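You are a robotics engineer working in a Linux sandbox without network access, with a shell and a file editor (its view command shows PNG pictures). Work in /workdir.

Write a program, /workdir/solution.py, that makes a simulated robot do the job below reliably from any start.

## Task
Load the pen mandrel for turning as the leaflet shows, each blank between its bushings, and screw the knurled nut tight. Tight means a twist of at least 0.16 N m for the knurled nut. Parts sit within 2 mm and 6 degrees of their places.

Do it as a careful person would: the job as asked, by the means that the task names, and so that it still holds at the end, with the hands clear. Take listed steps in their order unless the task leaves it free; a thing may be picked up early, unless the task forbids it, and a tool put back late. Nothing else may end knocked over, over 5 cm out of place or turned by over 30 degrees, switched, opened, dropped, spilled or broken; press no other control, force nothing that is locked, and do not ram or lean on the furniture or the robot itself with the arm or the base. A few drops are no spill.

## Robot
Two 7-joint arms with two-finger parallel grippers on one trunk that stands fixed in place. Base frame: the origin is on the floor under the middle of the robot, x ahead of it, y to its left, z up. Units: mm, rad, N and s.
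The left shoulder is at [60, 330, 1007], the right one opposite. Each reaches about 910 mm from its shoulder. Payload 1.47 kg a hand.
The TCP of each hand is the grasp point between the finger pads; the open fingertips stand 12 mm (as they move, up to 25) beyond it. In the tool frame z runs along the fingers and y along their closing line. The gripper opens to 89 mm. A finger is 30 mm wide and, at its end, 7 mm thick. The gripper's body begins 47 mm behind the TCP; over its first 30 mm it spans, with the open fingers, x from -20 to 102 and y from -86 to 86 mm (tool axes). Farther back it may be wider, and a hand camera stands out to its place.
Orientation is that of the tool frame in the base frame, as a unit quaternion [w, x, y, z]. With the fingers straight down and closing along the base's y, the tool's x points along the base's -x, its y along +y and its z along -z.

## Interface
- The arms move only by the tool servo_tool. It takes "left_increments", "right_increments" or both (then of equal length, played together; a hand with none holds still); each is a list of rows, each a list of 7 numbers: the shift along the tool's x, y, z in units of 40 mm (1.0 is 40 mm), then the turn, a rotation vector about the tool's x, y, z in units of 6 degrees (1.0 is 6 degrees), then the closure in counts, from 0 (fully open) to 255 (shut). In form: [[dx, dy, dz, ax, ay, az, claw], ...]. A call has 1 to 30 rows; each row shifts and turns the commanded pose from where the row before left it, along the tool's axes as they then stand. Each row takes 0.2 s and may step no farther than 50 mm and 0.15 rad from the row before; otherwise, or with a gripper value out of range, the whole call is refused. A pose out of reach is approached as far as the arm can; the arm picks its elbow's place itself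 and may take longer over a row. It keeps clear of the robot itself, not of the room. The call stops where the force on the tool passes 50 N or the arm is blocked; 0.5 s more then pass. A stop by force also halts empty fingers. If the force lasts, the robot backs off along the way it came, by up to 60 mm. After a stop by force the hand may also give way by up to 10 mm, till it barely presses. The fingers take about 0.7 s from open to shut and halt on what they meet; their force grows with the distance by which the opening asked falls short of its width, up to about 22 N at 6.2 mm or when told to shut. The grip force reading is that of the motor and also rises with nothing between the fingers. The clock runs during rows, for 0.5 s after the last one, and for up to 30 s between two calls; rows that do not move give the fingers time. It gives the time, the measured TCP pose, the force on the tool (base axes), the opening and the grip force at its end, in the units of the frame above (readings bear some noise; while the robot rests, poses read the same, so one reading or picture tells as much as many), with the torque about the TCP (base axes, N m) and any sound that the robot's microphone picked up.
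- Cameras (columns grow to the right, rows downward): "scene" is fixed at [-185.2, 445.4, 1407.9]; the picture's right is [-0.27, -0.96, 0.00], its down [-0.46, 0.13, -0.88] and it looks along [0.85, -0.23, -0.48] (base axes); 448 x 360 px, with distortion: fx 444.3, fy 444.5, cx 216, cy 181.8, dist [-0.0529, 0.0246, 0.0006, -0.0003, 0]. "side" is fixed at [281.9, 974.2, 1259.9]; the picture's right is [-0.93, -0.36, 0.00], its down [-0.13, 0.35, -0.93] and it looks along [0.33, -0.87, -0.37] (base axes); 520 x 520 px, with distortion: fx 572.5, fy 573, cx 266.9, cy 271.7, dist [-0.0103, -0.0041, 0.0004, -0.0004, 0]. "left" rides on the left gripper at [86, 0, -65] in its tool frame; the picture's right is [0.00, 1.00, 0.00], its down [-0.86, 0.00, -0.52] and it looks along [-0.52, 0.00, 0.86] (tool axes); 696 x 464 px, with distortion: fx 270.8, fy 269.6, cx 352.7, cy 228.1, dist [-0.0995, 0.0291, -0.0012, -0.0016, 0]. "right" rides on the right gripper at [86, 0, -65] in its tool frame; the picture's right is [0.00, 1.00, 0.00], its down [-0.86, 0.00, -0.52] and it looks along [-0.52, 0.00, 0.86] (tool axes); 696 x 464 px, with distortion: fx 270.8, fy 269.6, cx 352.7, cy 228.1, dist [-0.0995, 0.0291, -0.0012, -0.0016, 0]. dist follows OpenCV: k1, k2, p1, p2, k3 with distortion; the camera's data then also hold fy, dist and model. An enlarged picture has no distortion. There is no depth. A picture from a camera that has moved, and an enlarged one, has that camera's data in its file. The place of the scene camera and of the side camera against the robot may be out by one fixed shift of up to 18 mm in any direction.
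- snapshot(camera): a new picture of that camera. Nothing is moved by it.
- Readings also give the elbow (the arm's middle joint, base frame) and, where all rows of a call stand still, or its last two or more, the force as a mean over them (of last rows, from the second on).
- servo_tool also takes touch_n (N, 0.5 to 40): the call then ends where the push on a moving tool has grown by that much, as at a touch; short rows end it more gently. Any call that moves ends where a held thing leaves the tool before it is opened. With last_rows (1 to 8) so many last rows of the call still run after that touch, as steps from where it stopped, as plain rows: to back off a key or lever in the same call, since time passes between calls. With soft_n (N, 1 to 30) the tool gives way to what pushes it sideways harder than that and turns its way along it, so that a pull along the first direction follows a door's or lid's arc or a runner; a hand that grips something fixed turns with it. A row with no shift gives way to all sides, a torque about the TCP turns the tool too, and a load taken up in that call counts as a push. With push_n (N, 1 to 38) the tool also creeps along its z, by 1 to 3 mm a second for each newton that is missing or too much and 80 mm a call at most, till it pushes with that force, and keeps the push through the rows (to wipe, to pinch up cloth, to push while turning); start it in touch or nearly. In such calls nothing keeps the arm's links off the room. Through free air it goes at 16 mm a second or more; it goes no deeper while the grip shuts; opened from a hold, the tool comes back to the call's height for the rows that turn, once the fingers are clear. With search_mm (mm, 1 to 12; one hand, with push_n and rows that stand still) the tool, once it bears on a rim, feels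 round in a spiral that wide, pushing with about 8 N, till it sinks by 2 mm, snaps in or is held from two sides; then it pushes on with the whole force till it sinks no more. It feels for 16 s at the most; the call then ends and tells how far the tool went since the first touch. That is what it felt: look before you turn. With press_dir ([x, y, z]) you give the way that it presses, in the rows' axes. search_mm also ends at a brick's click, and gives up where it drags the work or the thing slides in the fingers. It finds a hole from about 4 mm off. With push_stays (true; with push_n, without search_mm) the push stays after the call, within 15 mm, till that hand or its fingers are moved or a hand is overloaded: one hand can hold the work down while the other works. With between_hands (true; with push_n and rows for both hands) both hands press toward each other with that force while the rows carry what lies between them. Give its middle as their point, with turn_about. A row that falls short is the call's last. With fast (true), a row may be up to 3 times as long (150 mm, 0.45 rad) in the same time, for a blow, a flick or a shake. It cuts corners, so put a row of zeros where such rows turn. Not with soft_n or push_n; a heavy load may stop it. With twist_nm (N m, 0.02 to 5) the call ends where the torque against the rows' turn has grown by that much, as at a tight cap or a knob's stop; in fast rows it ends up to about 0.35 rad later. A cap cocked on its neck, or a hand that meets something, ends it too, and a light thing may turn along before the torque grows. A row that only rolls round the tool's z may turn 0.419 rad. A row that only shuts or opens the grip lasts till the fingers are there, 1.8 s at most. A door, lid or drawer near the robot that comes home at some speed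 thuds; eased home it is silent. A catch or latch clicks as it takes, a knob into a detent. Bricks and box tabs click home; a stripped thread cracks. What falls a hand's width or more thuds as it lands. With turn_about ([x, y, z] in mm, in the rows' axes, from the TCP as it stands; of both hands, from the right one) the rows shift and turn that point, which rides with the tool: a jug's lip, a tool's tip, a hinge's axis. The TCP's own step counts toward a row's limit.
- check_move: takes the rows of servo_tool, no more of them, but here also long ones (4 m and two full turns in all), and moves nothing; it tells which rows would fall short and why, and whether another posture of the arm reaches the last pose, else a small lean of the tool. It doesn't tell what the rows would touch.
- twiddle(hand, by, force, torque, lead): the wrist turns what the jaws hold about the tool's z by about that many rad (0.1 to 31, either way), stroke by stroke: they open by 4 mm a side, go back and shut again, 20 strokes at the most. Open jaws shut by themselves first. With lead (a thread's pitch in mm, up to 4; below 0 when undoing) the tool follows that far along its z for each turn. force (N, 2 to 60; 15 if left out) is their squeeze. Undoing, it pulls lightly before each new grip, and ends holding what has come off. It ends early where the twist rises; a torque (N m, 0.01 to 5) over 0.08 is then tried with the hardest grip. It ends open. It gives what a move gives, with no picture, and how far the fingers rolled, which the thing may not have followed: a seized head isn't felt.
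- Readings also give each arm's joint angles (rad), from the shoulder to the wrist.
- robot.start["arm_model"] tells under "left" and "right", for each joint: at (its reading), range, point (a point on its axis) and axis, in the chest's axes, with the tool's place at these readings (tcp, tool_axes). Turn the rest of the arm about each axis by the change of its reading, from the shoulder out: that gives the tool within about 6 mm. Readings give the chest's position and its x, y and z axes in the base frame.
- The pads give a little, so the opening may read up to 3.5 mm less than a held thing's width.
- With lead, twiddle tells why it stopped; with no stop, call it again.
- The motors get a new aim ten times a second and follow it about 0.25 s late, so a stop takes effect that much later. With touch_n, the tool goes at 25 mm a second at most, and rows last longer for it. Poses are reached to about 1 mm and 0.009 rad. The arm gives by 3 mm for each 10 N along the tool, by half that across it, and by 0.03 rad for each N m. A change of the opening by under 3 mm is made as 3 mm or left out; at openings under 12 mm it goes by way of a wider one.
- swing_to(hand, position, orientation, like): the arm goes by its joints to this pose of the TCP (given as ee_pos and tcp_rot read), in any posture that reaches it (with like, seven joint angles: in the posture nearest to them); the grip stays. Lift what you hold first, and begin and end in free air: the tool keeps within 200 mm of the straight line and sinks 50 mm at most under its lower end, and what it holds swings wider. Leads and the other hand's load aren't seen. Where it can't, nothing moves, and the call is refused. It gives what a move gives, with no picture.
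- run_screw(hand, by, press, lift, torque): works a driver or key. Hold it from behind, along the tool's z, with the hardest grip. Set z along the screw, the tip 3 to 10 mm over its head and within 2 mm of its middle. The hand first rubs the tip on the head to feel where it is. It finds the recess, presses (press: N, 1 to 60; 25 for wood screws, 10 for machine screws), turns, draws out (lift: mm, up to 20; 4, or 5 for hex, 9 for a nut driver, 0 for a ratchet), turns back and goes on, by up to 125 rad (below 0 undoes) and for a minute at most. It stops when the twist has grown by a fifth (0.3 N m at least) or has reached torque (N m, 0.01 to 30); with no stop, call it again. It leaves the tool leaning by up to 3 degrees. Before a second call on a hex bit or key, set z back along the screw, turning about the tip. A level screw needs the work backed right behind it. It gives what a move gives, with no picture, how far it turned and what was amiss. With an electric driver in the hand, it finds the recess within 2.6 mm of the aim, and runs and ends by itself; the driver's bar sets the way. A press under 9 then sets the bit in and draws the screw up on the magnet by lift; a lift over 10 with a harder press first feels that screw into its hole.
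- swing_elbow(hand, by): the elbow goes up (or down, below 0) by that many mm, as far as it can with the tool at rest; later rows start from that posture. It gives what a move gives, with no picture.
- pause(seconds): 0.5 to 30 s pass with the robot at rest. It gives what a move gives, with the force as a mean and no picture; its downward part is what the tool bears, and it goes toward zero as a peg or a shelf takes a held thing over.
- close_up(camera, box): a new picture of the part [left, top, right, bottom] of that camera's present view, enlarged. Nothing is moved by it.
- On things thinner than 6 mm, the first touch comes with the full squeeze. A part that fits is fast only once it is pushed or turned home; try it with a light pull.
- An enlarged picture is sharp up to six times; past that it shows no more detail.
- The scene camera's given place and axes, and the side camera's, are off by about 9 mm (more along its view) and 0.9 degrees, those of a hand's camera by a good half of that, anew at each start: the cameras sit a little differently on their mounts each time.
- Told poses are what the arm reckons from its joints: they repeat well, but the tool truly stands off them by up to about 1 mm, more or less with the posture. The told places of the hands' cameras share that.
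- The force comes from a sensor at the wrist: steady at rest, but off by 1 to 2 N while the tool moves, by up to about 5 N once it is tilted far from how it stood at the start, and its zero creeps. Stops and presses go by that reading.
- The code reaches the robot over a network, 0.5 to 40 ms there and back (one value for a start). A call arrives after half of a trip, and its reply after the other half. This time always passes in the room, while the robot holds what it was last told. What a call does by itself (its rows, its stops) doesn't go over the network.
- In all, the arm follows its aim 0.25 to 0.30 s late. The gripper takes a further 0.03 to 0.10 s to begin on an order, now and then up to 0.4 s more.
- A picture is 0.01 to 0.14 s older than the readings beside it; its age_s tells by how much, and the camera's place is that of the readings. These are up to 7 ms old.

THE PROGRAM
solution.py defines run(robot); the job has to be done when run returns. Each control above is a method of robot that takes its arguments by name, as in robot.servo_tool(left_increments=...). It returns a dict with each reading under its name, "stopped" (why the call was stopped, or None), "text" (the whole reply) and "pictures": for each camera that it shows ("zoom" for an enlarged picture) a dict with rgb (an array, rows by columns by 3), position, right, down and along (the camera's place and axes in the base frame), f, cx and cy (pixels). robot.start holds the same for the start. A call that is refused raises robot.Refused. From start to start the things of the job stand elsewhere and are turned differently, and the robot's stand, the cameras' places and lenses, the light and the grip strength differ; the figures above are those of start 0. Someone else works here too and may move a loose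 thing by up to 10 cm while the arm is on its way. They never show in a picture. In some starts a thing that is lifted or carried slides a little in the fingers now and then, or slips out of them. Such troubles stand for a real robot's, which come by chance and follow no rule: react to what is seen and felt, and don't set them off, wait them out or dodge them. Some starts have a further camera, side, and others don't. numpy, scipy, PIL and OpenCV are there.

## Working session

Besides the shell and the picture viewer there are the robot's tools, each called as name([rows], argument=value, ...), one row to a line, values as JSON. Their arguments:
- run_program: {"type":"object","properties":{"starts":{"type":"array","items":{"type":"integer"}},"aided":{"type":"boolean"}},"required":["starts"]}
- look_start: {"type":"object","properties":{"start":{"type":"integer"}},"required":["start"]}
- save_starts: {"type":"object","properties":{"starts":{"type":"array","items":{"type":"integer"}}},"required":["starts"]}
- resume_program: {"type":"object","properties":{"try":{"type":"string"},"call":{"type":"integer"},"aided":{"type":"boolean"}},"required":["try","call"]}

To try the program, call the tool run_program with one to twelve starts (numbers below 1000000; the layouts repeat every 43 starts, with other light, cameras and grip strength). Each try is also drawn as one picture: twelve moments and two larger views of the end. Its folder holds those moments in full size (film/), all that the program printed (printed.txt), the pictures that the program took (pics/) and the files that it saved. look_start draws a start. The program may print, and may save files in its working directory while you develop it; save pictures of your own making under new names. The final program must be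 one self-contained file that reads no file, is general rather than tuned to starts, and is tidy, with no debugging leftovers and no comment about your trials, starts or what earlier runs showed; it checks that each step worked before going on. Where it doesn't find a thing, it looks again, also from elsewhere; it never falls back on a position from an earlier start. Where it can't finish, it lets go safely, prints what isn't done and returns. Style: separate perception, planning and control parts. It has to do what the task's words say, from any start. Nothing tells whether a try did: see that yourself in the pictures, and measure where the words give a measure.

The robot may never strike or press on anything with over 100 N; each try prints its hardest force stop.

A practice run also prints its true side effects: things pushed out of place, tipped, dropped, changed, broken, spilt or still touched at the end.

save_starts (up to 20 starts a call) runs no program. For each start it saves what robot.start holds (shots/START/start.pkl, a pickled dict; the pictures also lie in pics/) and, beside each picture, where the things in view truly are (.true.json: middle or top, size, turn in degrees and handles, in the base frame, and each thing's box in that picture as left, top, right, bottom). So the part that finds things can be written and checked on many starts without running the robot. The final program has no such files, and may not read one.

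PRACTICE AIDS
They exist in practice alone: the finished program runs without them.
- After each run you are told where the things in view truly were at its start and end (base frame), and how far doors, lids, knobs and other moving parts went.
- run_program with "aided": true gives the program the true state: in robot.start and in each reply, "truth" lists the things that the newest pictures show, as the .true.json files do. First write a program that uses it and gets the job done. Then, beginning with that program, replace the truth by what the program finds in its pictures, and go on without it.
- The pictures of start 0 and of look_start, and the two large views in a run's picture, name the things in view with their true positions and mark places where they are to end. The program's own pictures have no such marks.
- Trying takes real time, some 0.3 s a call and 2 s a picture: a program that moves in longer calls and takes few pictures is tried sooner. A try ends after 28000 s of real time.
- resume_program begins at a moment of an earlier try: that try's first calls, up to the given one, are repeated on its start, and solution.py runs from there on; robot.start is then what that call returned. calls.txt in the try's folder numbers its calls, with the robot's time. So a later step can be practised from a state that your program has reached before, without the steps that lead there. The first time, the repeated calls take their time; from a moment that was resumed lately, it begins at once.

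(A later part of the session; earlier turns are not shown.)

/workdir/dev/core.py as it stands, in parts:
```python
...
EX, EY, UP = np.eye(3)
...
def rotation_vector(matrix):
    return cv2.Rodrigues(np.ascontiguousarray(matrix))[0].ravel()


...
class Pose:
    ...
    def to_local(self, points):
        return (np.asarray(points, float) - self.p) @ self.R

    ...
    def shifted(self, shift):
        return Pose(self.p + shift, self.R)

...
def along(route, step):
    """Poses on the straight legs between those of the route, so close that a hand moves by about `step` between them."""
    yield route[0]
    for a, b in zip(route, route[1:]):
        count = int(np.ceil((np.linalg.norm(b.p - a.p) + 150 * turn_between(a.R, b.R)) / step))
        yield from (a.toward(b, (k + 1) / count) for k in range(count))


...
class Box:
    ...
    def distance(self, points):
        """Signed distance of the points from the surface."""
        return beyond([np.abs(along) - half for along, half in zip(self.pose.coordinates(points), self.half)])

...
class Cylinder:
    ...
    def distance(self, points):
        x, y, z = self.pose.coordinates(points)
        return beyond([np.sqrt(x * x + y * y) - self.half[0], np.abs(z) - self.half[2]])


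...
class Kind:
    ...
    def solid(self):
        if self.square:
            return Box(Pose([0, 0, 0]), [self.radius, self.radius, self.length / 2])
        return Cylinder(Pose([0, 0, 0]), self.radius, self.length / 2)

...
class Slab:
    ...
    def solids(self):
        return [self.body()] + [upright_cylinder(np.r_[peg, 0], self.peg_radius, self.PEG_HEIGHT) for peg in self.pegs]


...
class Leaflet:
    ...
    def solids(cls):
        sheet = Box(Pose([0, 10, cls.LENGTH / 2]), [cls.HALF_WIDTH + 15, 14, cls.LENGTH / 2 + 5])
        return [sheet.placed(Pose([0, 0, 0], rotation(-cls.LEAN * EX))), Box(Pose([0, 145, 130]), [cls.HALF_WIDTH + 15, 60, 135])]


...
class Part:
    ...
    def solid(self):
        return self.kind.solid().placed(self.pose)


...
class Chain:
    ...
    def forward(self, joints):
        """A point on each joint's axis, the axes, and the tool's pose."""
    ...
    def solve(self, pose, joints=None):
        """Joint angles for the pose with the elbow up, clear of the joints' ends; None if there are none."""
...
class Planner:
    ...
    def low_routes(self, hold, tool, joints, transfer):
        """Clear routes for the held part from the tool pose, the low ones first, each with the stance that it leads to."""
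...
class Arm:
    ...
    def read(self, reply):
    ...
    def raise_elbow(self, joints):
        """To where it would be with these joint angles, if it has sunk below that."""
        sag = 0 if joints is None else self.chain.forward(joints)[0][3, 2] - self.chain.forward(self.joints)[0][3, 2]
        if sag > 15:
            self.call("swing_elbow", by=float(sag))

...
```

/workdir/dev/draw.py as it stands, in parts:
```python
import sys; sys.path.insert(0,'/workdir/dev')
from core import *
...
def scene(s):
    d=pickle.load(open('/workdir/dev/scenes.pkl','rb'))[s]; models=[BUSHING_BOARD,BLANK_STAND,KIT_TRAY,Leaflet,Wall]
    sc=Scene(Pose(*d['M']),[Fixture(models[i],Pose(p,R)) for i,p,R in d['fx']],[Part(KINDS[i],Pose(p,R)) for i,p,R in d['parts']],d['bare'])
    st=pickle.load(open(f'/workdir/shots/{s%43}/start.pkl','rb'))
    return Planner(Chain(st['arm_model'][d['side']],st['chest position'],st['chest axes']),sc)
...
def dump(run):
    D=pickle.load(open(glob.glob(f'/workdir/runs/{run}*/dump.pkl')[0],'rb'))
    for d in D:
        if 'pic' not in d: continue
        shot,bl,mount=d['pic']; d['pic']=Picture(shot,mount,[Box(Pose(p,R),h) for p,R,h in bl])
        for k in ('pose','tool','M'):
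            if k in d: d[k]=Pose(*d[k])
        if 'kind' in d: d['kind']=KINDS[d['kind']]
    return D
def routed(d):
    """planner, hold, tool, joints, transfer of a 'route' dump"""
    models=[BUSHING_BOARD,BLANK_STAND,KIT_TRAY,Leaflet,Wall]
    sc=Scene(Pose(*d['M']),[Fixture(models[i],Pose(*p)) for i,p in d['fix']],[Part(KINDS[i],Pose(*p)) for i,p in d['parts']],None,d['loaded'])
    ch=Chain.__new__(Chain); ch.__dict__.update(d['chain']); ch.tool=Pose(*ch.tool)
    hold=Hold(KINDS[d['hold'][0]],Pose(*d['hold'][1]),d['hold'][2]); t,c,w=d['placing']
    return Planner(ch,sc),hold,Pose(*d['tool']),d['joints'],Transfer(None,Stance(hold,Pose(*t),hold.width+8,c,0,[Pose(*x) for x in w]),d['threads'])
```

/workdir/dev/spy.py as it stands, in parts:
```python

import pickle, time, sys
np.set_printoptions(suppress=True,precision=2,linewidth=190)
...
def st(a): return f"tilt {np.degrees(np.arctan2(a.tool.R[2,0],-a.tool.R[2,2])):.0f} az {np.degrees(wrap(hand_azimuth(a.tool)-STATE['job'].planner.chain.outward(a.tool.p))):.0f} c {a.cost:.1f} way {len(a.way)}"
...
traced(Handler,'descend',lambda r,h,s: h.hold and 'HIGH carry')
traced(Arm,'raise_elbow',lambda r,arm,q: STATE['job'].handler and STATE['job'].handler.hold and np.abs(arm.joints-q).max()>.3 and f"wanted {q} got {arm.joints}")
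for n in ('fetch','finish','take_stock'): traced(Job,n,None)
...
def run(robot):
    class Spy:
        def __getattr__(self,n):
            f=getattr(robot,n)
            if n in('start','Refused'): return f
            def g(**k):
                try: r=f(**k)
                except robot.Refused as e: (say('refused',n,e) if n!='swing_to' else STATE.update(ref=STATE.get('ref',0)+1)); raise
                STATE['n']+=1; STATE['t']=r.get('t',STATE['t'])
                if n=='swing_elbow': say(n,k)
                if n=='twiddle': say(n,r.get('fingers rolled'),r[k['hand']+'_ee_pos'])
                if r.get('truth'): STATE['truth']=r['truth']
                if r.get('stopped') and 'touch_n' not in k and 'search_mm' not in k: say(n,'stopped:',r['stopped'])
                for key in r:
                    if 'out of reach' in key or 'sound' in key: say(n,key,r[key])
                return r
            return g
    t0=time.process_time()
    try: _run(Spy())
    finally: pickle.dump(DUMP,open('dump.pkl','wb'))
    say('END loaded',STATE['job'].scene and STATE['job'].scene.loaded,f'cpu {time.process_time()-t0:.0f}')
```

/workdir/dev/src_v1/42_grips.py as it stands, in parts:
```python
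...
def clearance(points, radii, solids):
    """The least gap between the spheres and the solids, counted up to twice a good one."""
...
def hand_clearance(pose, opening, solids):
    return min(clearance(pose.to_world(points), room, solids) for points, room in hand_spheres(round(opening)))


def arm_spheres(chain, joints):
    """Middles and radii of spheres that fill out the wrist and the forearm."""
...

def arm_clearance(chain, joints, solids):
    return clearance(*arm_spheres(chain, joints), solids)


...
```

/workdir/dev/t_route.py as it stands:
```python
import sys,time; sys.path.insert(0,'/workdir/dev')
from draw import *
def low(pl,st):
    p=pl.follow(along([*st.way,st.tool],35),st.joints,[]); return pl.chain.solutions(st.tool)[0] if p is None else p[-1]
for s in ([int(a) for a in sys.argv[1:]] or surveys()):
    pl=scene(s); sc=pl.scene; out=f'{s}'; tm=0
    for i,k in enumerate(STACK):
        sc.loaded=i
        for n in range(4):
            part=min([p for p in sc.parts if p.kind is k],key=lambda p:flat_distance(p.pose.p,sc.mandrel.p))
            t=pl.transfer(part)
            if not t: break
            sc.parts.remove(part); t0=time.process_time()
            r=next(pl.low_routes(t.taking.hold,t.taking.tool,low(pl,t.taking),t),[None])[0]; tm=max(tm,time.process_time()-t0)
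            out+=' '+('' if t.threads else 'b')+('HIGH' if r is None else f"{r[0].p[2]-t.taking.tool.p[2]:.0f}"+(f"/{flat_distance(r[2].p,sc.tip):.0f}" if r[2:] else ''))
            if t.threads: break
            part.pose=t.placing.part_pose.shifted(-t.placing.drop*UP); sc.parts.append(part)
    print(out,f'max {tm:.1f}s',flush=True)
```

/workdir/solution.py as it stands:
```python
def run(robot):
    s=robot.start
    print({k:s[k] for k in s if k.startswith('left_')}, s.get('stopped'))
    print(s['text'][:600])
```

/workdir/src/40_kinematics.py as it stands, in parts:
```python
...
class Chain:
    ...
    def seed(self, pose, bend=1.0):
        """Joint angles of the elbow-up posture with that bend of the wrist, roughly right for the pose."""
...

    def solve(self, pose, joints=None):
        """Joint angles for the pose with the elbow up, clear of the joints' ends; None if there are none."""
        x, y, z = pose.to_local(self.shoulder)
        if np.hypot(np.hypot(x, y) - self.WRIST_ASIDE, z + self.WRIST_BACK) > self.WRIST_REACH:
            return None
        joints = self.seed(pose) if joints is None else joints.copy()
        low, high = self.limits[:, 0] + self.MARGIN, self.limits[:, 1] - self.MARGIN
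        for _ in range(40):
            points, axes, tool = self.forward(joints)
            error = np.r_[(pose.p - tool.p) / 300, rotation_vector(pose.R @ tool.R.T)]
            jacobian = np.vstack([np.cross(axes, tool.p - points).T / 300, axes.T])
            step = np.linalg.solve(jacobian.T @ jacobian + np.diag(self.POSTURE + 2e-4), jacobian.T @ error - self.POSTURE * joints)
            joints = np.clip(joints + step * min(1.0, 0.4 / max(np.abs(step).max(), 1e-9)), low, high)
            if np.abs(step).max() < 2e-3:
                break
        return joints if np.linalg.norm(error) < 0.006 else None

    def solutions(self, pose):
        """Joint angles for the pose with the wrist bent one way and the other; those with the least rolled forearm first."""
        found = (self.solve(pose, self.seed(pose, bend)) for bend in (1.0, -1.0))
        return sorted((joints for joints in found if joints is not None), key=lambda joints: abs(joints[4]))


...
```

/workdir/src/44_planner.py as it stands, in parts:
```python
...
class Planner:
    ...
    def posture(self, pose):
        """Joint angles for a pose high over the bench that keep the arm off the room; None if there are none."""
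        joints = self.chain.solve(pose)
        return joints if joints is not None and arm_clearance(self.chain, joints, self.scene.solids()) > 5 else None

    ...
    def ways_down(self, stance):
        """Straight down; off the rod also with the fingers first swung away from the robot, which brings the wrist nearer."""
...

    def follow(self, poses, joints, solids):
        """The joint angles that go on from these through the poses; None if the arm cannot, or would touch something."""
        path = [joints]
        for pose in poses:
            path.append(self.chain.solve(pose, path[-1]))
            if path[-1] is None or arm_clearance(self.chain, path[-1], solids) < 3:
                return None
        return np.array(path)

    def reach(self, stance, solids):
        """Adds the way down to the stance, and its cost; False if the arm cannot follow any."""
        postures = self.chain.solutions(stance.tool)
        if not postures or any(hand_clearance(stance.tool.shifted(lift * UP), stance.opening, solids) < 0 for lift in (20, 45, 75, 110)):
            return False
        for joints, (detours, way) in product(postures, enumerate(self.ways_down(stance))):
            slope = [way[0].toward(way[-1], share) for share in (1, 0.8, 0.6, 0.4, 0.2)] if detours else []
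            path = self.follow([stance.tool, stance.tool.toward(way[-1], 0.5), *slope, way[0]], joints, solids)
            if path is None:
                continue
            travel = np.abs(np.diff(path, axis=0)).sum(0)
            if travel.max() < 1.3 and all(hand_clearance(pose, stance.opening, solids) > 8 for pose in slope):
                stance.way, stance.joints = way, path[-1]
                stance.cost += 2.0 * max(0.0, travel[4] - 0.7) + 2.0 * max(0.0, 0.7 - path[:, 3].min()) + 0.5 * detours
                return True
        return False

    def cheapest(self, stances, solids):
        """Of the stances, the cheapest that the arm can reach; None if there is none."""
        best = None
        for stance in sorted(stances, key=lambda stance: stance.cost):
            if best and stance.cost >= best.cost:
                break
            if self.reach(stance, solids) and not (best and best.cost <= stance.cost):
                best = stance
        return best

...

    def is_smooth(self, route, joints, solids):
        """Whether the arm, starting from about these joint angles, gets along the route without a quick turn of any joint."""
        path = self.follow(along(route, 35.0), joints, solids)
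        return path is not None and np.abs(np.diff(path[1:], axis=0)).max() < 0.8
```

View /workdir/runs/037_start309/film.png

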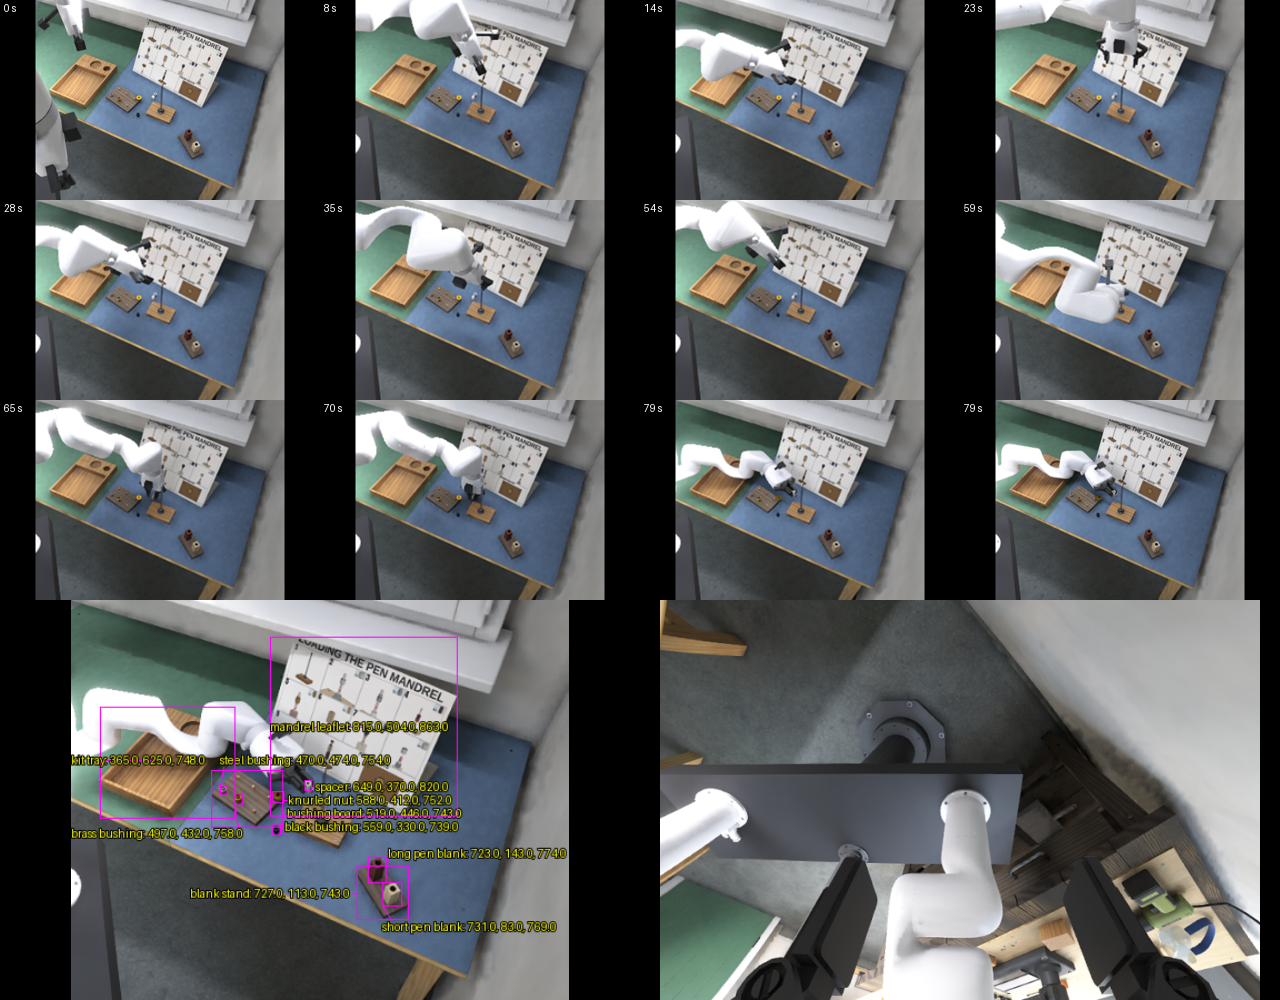

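```bash
cd /workdir && cat > dev/t4.py <<'E'
import sys,re; sys.path.insert(0,'/workdir/dev')
from draw import *
def track(ch,poses,q,W,bias=0,q0=None):
    q=q.copy()
    for pose in poses:
        for _ in range(4):
            pts,ax,tool=ch.forward(q)
            e=np.r_[(pose.p-tool.p)/300,rotation_vector(pose.R@tool.R.T)]
            J=np.vstack([np.cross(ax,tool.p-pts).T/300,ax.T])
            q+=np.linalg.solve(J.T@J+np.diag(W)*1e-4,J.T@e)
    return q
cases=[]
for run in sorted(glob.glob('/workdir/runs/036_start*/dump.pkl')):
    name=run.split('/')[3]; L=open(run.replace('dump.pkl','log.txt')).read().split('\n')
    for d in [d for d in dump(name) if d['tag']=='route']:
        got=[l for l in L if 'raise_elbow wanted' in l and 0<int(l[1:4])-d['n']<6 and not any('swing_elbow' in m and 0<=int(l[1:4])-int(m[1:4])<2 for m in L if m)]
        if name.endswith('309') and d['n']<60: q=np.array([-1.401, 1.689, 1.274, 1.618, 0.003, 0.993, -1.82]); k=2
        elif got: q=np.array(got[0].split('got [')[1].strip(']').split(),float); k=4
        else: continue
        pl,hold,tool,j,t=routed(d); r=next(pl.low_routes(hold,tool,j,t),None)
        if r is None: continue
        poses=list(along([tool,*r[0][:k]],10))
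        if np.linalg.norm(pl.chain.forward(q)[2].p-poses[-1].p)>8: continue
        cases.append((pl.chain,poses,j,q))
        print(name[4:],'start',j,'\n   real',q,'\n   minn',track(pl.chain,poses,j,np.ones(7)))
pickle.dump([(c.__dict__|{'tool':(c.tool.p,c.tool.R)},[(p.p,p.R) for p in P],j,q) for c,P,j,q in cases],open('/workdir/dev/ikcases.pkl','wb'))
E
python3 dev/t4.py | head -50
```

```text
start302 start [ 0.74  0.96 -0.09  1.44 -1.06  1.27  2.34] 
   real [ 0.62  0.09 -0.54  2.05 -2.46  0.08  2.53] 
   minn [ 0.68  0.09 -0.6   2.05 -2.51  0.08  2.59]
start302 start [-0.35  1.05  0.49  1.78  0.62 -0.95 -0.63] 
   real [-0.46  0.16  0.85  2.33  0.82 -0.55 -0.67] 
   minn [-0.5   0.16  0.9   2.32  0.86 -0.54 -0.71]
start302 start [ 0.51  0.59 -0.12  1.95 -1.43  0.55  2.21] 
   real [ 0.43  0.03 -0.34  2.22 -0.54  0.12  0.61] 
   minn [ 1.12  0.63 -1.44  1.73 -2.   -0.69  2.42]
start304 start [0.18 0.75 0.03 1.7  0.27 0.37 2.56] 
   real [ 1.13  0.17 -0.76  2.11 -1.42  0.97  2.14] 
   minn [ 1.22  0.19 -0.87  2.11 -1.41  0.94  2.13]
start304 start [ 0.11  1.04  0.23  1.35  0.28 -0.01 -0.55] 
   real [ 0.08  0.64  0.53  1.29  2.   -1.25 -1.49] 
   minn [ 0.08  0.64  0.54  1.28  1.99 -1.26 -1.49]
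start304 start [ 0.75  0.85  0.    2.57  1.4  -1.11  0.31] 
   real [ 0.52  0.04 -0.43  2.52  0.19 -0.5  -0.1 ] 
   minn [ 0.55  0.04 -0.46  2.52  0.18 -0.49 -0.09]
start304 start [ 0.33  0.79 -0.52  2.54 -0.27 -1.14  0.39] 
   real [ 0.24  0.11 -0.56  2.21 -1.43 -0.52  1.11] 
   minn [ 0.29  0.11 -0.61  2.22 -1.42 -0.51  1.1 ]
start305 start [ 0.72  0.92  0.01  2.15  0.21 -1.02 -0.03] 
   real [ 0.15  0.28 -0.31  2.12 -1.19 -0.67  0.83] 
   minn [ 0.17  0.29 -0.34  2.11 -1.22 -0.68  0.86]
start305 start [ 0.47  0.95 -0.15  1.92 -0.26 -0.83  0.22] 
   real [ 0.18  0.29 -0.35  2.07 -1.28 -0.69  0.94] 
   minn [ 0.2   0.28 -0.37  2.09 -1.27 -0.69  0.93]
start306 start [-0.77  0.68  0.01  2.73 -0.9  -1.12 -0.26] 
   real [-0.29 -0.01  0.42  2.46  0.39 -0.29 -0.29] 
   minn [-0.36 -0.02  0.48  2.46  0.36 -0.29 -0.27]
start308 start [ 0.46  0.8  -0.31  1.64 -1.2   0.28  1.82] 
   real [ 0.62  0.09 -0.37  1.98 -0.9   0.84  1.58] 
   minn [ 0.63  0.1  -0.38  1.97 -0.89  0.85  1.58]
start308 start [ 0.53  0.99 -0.19  1.26 -0.89  0.69  1.74] 
   real [ 0.59  0.1  -0.34  1.97 -0.9   0.85  1.58] 
   minn [ 0.63  0.1  -0.38  1.97 -0.89  0.84  1.58]
start308 start [ 0.21  0.68  0.06  2.27  0.03 -0.59 -0.06] 
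   real [-0.46 -0.05  0.5   2.35  0.04  0.05 -0.01] 
   minn [-0.45 -0.05  0.48  2.34 -0.    0.06  0.04]
start309 start [-0.1   0.7  -0.02  1.67  0.01  0.77  0.71] 
   real [-1.4   1.69  1.27  1.62  0.    0.99 -1.82] 
   minn [-1.34  1.73  1.29  1.5   0.    1.13 -1.9 ]
start309 start [ 0.66  0.82 -0.38  1.63 -1.23  0.15  1.8 ] 
   real [ 0.75  0.11 -0.51  1.97 -0.88  0.84  1.58] 
   minn [ 0.77  0.11 -0.53  1.97 -0.87  0.84  1.58]
start309 start [ 0.18  0.85  0.01  1.4  -0.01  0.89 -0.32] 
   real [ 0.87  0.31 -0.41  2.16 -1.74  1.28  2.49] 
   minn [ 0.85  0.32 -0.39  2.16 -1.74  1.29  2.49]
```

```bash
cd /workdir && python3 - <<'E'
def sub(path, old, new):
    s=open(path).read(); assert s.count(old)==1,(path,old,s.count(old))
    open(path,'w').write(s.replace(old,new))
K='src/40_kinematics.py'
s=open(K).read()
a=s.index('    def solve(self'); b=s.index('    def solutions')
s=s[:a]+'''    def step(self, pose, joints, pull):
        """The least change of the joints toward the pose, each drawn to zero by `pull`, and how far off the pose they are."""
        points, axes, tool = self.forward(joints)
        error = np.r_[(pose.p - tool.p) / 300, rotation_vector(pose.R @ tool.R.T)]
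        jacobian = np.vstack([np.cross(axes, tool.p - points).T / 300, axes.T])
        step = np.linalg.solve(jacobian.T @ jacobian + np.diag(pull + 2e-4), jacobian.T @ error - pull * joints)
        return step * min(1.0, 0.4 / max(np.abs(step).max(), 1e-9)), np.linalg.norm(error)

    def solve(self, pose, joints=None):
        """Joint angles for the pose with the elbow up, clear of the joints' ends; None if there are none."""
        x, y, z = pose.to_local(self.shoulder)
        if np.hypot(np.hypot(x, y) - self.WRIST_ASIDE, z + self.WRIST_BACK) > self.WRIST_REACH:
            return None
        joints = self.seed(pose) if joints is None else joints
        for _ in range(40):
            step, error = self.step(pose, joints, self.POSTURE)
            joints = np.clip(joints + step, self.limits[:, 0] + self.MARGIN, self.limits[:, 1] - self.MARGIN)
            if np.abs(step).max() < 2e-3:
                break
        return joints if error < 0.006 else None

    def track(self, poses, joints):
        """The joint angles at poses that lie close together, as the servo would find them: by the least
        motion from these. None if the arm falls short or a joint comes near its end."""
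        path = []
        for pose in poses:
            for _ in range(6):
                step, error = self.step(pose, joints, np.zeros(7))
                joints = joints + step
                if error < 0.01:
                    break
            if error > 0.01 or (np.abs(joints[:, None] - self.limits).min(1) < self.MARGIN / 2).any() or joints[3] < self.MARGIN[3]:
                return None
            path.append(joints)
        return np.array(path)

'''+s[b:]
open(K,'w').write(s)
G='src/42_grips.py'
sub(G,'''def arm_clearance(chain, joints, solids):
    return clearance(*arm_spheres(chain, joints), solids)
''','''def arm_clearance(chain, path, solids):
    """The least gap between the arm and the solids, over the sets of joint angles."""
    middles, radii = zip(*(arm_spheres(chain, joints) for joints in path))
    return float(min((solid.distance(np.vstack(middles)) - np.concatenate(radii)).min() for solid in solids))
''')
P='src/44_planner.py'
s=open(P).read()
a=s.index('    def follow(self'); b=s.index('    def cheapest')
s=s[:a]+'''    def reach(self, stance, solids):
        """Adds the way down to the stance, and its cost; False if the arm cannot follow any."""
        postures = self.chain.solutions(stance.tool)
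        if not postures or any(hand_clearance(stance.tool.shifted(lift * UP), stance.opening, solids) < 0 for lift in (20, 45, 75, 110)):
            return False
        for (detours, way), joints in product(enumerate(self.ways_down(stance)), postures):
            path = self.chain.track(along([stance.tool, *way[::-1]], 30.0), joints)
            if path is None:
                continue
            travel, room = np.abs(np.diff(path, axis=0)).sum(0), arm_clearance(self.chain, path[::2], solids)
            if travel.max() < 1.6 and room > 3 and all(hand_clearance(pose, stance.opening, solids) > 8 for pose in along(way, 50.0) if detours):
                stance.way, stance.joints = way, path[-1]
                stance.cost += 2.0 * max(0.0, travel.max() - 1.0) + 2.0 * max(0.0, 0.7 - path[:, 3].min()) + 0.2 * max(0.0, 20 - room) + 0.5 * detours
                return True
        return False

'''+s[b:]
a=s.index('    def is_smooth')
s=s[:a]+'''    def is_smooth(self, route, joints, solids):
        """Whether the arm, from these joint angles, gets along the route well clear of the solids and with no quick turn of a joint."""
        path = self.chain.track(along(route, 25.0), joints)
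        return path is not None and np.abs(np.diff(path, axis=0)).max() < 0.35 and arm_clearance(self.chain, path[2:], solids) > 20
'''
s=s.replace("arm_clearance(self.chain, joints, self.scene.solids()) > 5","arm_clearance(self.chain, [joints], self.scene.solids()) > 5")
open(P,'w').write(s)
sub('dev/t_route.py',"p=pl.follow(along([*st.way,st.tool],35),st.joints,[])","p=pl.chain.track(along([*st.way,st.tool],25),st.joints)")
sub('dev/spy.py',"np.abs(arm.joints-q).max()>.3 and","q is not None and np.abs(arm.joints-q).max()>.8 and")
sub('dev/spy.py',"f'cpu {time.process_time()-t0:.0f}')","f'cpu {time.process_time()-t0:.0f} rss {resource.getrusage(0).ru_maxrss/1024:.0f}')")
sub('dev/spy.py',"import pickle, time, sys","import pickle, time, sys, resource")
E
dev/build.sh dev/spy.py; (timeout 570 python3 dev/t_plan.py > v/plan_new.txt &); timeout 570 python3 dev/t_route.py; cat v/plan_new.txt | cut -c1-170
```

```text
87 HIGH 35/74 20/157 20/74 80/157 35/173 20/142 20/157 max 1.2s
89 35/74 35/74 35/80 35/74 20/67 20/137 35/67 20/72 max 0.4s
100 35/72 35/74 35/67 35/74 20/69 20/67 35/74 20/73 max 0.6s
101 35/74 20/74 20/67 20/74 20/67 20/74 20/157 20/73 max 0.5s
104 35/75 35/74 20/67 20/74 20/67 35/156 20/162 20/73 max 0.4s
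108 b110 55/74 35/72 20/157 35/74 20/75 20/74 20/74 20/67 max 0.4s
109 35/74 35/74 HIGH 35/74 20/67 20/137 35/157 20/72 max 0.7s
129 35/74 35/72 110/149 35/137 20/67 20/74 35/67 20/162 max 0.4s
90 35/162 20/144 20/75 35/137 20/75 20/67 35/157 20/137 max 0.6s
91 HIGH 35/162 20/67 20/137 20/67 20/74 35/74 20/137 max 0.7s
92 55/162 20/74 b35 55/75 35/74 20/75 20/67 35/157 20/67 max 0.6s
94 35/172 35/74 20/67 20/137 20/67 20/137 35/67 20/73 max 0.6s
97 b110 35/72 35/71 35/172 35/137 20/67 20/74 55/137 20/72 max 0.8s
98 HIGH 35/74 35/81 35/74 20/67 35/137 55/74 20/139 max 0.5s
106 35/74 35/74 35/75 35/74 20/75 20/74 20/67 20/67 max 0.5s
107 35/74 35/74 35/73 35/137 20/67 20/74 35/67 20/72 max 0.6s
113 35/72 35/74 HIGH 35/137 20/67 20/74 35/74 20/72 max 0.6s
117 55/162 35/74 HIGH 35/157 80/67 20/67 35/137 20/73 max 0.9s
122 55/162 35/72 35/72 35/67 20/67 20/137 35/157 20/72 max 0.6s
123 HIGH 35/74 35/81 35/74 20/75 20/74 55/157 20/137 max 0.6s
124 20/74 20/164 b110 35/81 35/74 20/75 20/67 35/74 20/67 max 0.5s
125 55/72 35/74 35/145 35/74 HIGH 35/74 55/67 20/72 max 1.1s
126 35/74 35/74 20/165 35/144 20/75 20/144 35/74 20/137 max 0.4s
127 bHIGH 55/74 35/74 35/75 35/74 20/67 20/74 35/74 20/73 max 0.5s
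128 35/72 35/74 20/75 35/74 20/75 35/74 35/137 20/73 max 0.6s
130 HIGH 35/74 20/157 20/74 80/157 35/173 20/142 20/157 max 1.3s
87 0.9/0 0.9/0 1.2/0 0.3/0 0.4/0 1.2/0 0.2/0 0.8/0 10s
89 0.4/0 1.6/0 2.2/0 0.7/0 0.6/0 0.2/0 0.9/0 0.4/0 6s
    100 spacer tilt 56 az -81 c 8.3 w 15+5 -> rod tilt 56 az 2 c 0.0 drop 0
100 8.3/0 1.9/0 1.9/0 0.5/0 0.7/0 0.3/0 0.7/0 0.4/0 11s
101 0.6/0 1.9/0 0.5/0 0.2/0 0.6/0 0.2/0 0.7/0 0.3/0 5s
104 3.4/0 2.0/0 0.5/0 0.3/0 0.7/0 4.3/3 0.7/0 0.3/0 7s
    108 spacer tilt 12 az 0 c 0.3 w 15+16 -> bench lean 0 tilt 12 az -7 c 0.1 drop 0
108 0.4/0 2.5/0 1.5/0 0.3/0 0.1/0 0.2/0 0.2/0 0.3/0 8s
109 0.6/0 1.9/0 3.2/0 0.6/0 0.5/0 0.3/0 0.7/0 0.4/0 10s
129 0.7/0 2.2/0 4.0/0 0.3/0 0.5/0 0.5/0 0.7/0 0.3/0 10s
90 0.8/3 1.5/0 0.6/0 0.3/0 0.6/0 0.2/0 0.2/0 0.3/0 5s
    91 spacer tilt 45 az 91 c 5.2 w 15+5 -> rod tilt 45 az -43 c 4.1 drop 45
91 9.2/45 3.5/0 1.0/0 0.4/0 1.0/0 0.3/0 0.8/0 0.2/0 11s
    92 long blank tilt 0 az 32 c 1.0 w 22+16 -> bench lean 0 tilt 0 az -7 c 0.1 drop 0
92 0.7/0 1.6/0 0.2/0 0.3/0 0.6/0 0.2/0 0.5/0 0.3/0 6s
94 3.5/6 1.6/0 0.7/0 0.3/0 0.8/0 0.2/0 0.4/0 0.3/0 5s
    97 spacer tilt -0 az 149 c 2.7 w 15+16 -> bench lean 0 tilt -0 az 7 c 0.1 drop 0
97 0.6/0 2.0/0 1.8/0 0.4/0 0.7/0 0.6/0 0.6/0 0.3/0 8s
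98 0.6/0 1.4/0 2.3/0 0.8/0 0.6/0 0.4/0 0.4/0 0.4/0 5s
106 0.4/0 1.0/0 0.5/0 0.3/0 0.1/0 0.3/0 0.1/0 0.3/0 3s
107 0.8/0 1.5/0 1.7/0 0.5/0 0.6/0 0.7/0 0.7/0 0.3/0 8s
113 0.0/0 1.5/0 1.4/0 0.3/0 0.6/0 0.5/0 0.7/0 0.6/0 7s
117 1.0/0 2.0/0 1.2/0 0.7/0 0.8/0 0.6/0 0.7/0 0.6/0 7s
122 1.5/0 1.8/0 1.5/0 0.6/0 0.5/0 0.4/0 0.8/0 0.4/0 9s
123 1.0/0 1.3/0 1.0/0 0.3/0 0.5/0 0.2/0 0.2/0 0.3/0 4s
    124 long blank tilt 0 az -19 c 4.5 w 58+16 -> bench lean 90 tilt 0 az -11 c 0.1 drop 0
124 0.2/0 2.1/0 1.0/0 0.3/0 0.6/0 0.2/0 0.2/0 0.3/0 9s
125 0.7/0 1.5/0 2.1/0 0.8/0 0.9/0 0.5/0 0.7/0 0.4/0 7s
126 0.2/0 1.3/0 0.8/0 0.3/0 0.1/0 0.2/0 0.1/0 0.6/0 4s
    127 spacer tilt 0 az -40 c 9.2 w 15+7 -> bench lean 0 tilt -0 az -10 c 0.1 drop 0
127 0.7/0 1.1/0 0.5/0 0.4/0 0.6/0 0.3/0 0.1/0 0.4/0 8s
128 1.7/0 2.8/0 0.4/0 0.5/0 0.6/0 0.3/0 0.3/0 0.4/0 9s
130 0.8/0 0.9/0 1.3/0 0.3/0 0.4/0 1.1/0 0.2/0 0.8/0 9s
```

```bash
cd /workdir && ls && wc -l src/*.py && cat dev/build.sh && ls runs | tail -20
```

```text
dev
mont.py
pics
runs
shots
solution.py
src
start0
summ.py
v
    19 src/00_head.py
   191 src/10_geometry.py
   344 src/20_models.py
   200 src/30_pictures.py
    80 src/32_mandrel.py
   111 src/34_bench.py
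   181 src/36_parts.py
    71 src/38_checks.py
    92 src/40_kinematics.py
   134 src/42_grips.py
   301 src/44_planner.py
   169 src/50_control.py
   112 src/52_observer.py
   239 src/54_handler.py
   141 src/60_job.py
  2385 total
#!/bin/bash
# build.sh [extra files]: concatenates the sources
cd /workdir; cat src/*.py > dev/core.py; cat src/*.py "$@" > solution.py
032_start208
032_start210
032_start213
033_start192
034_start192
035_start177
035_start194
035_start213
035_start301
036_start213
036_start302
036_start303
036_start304
036_start305
036_start306
036_start307
036_start308
036_start309
036_start310
037_start309
```

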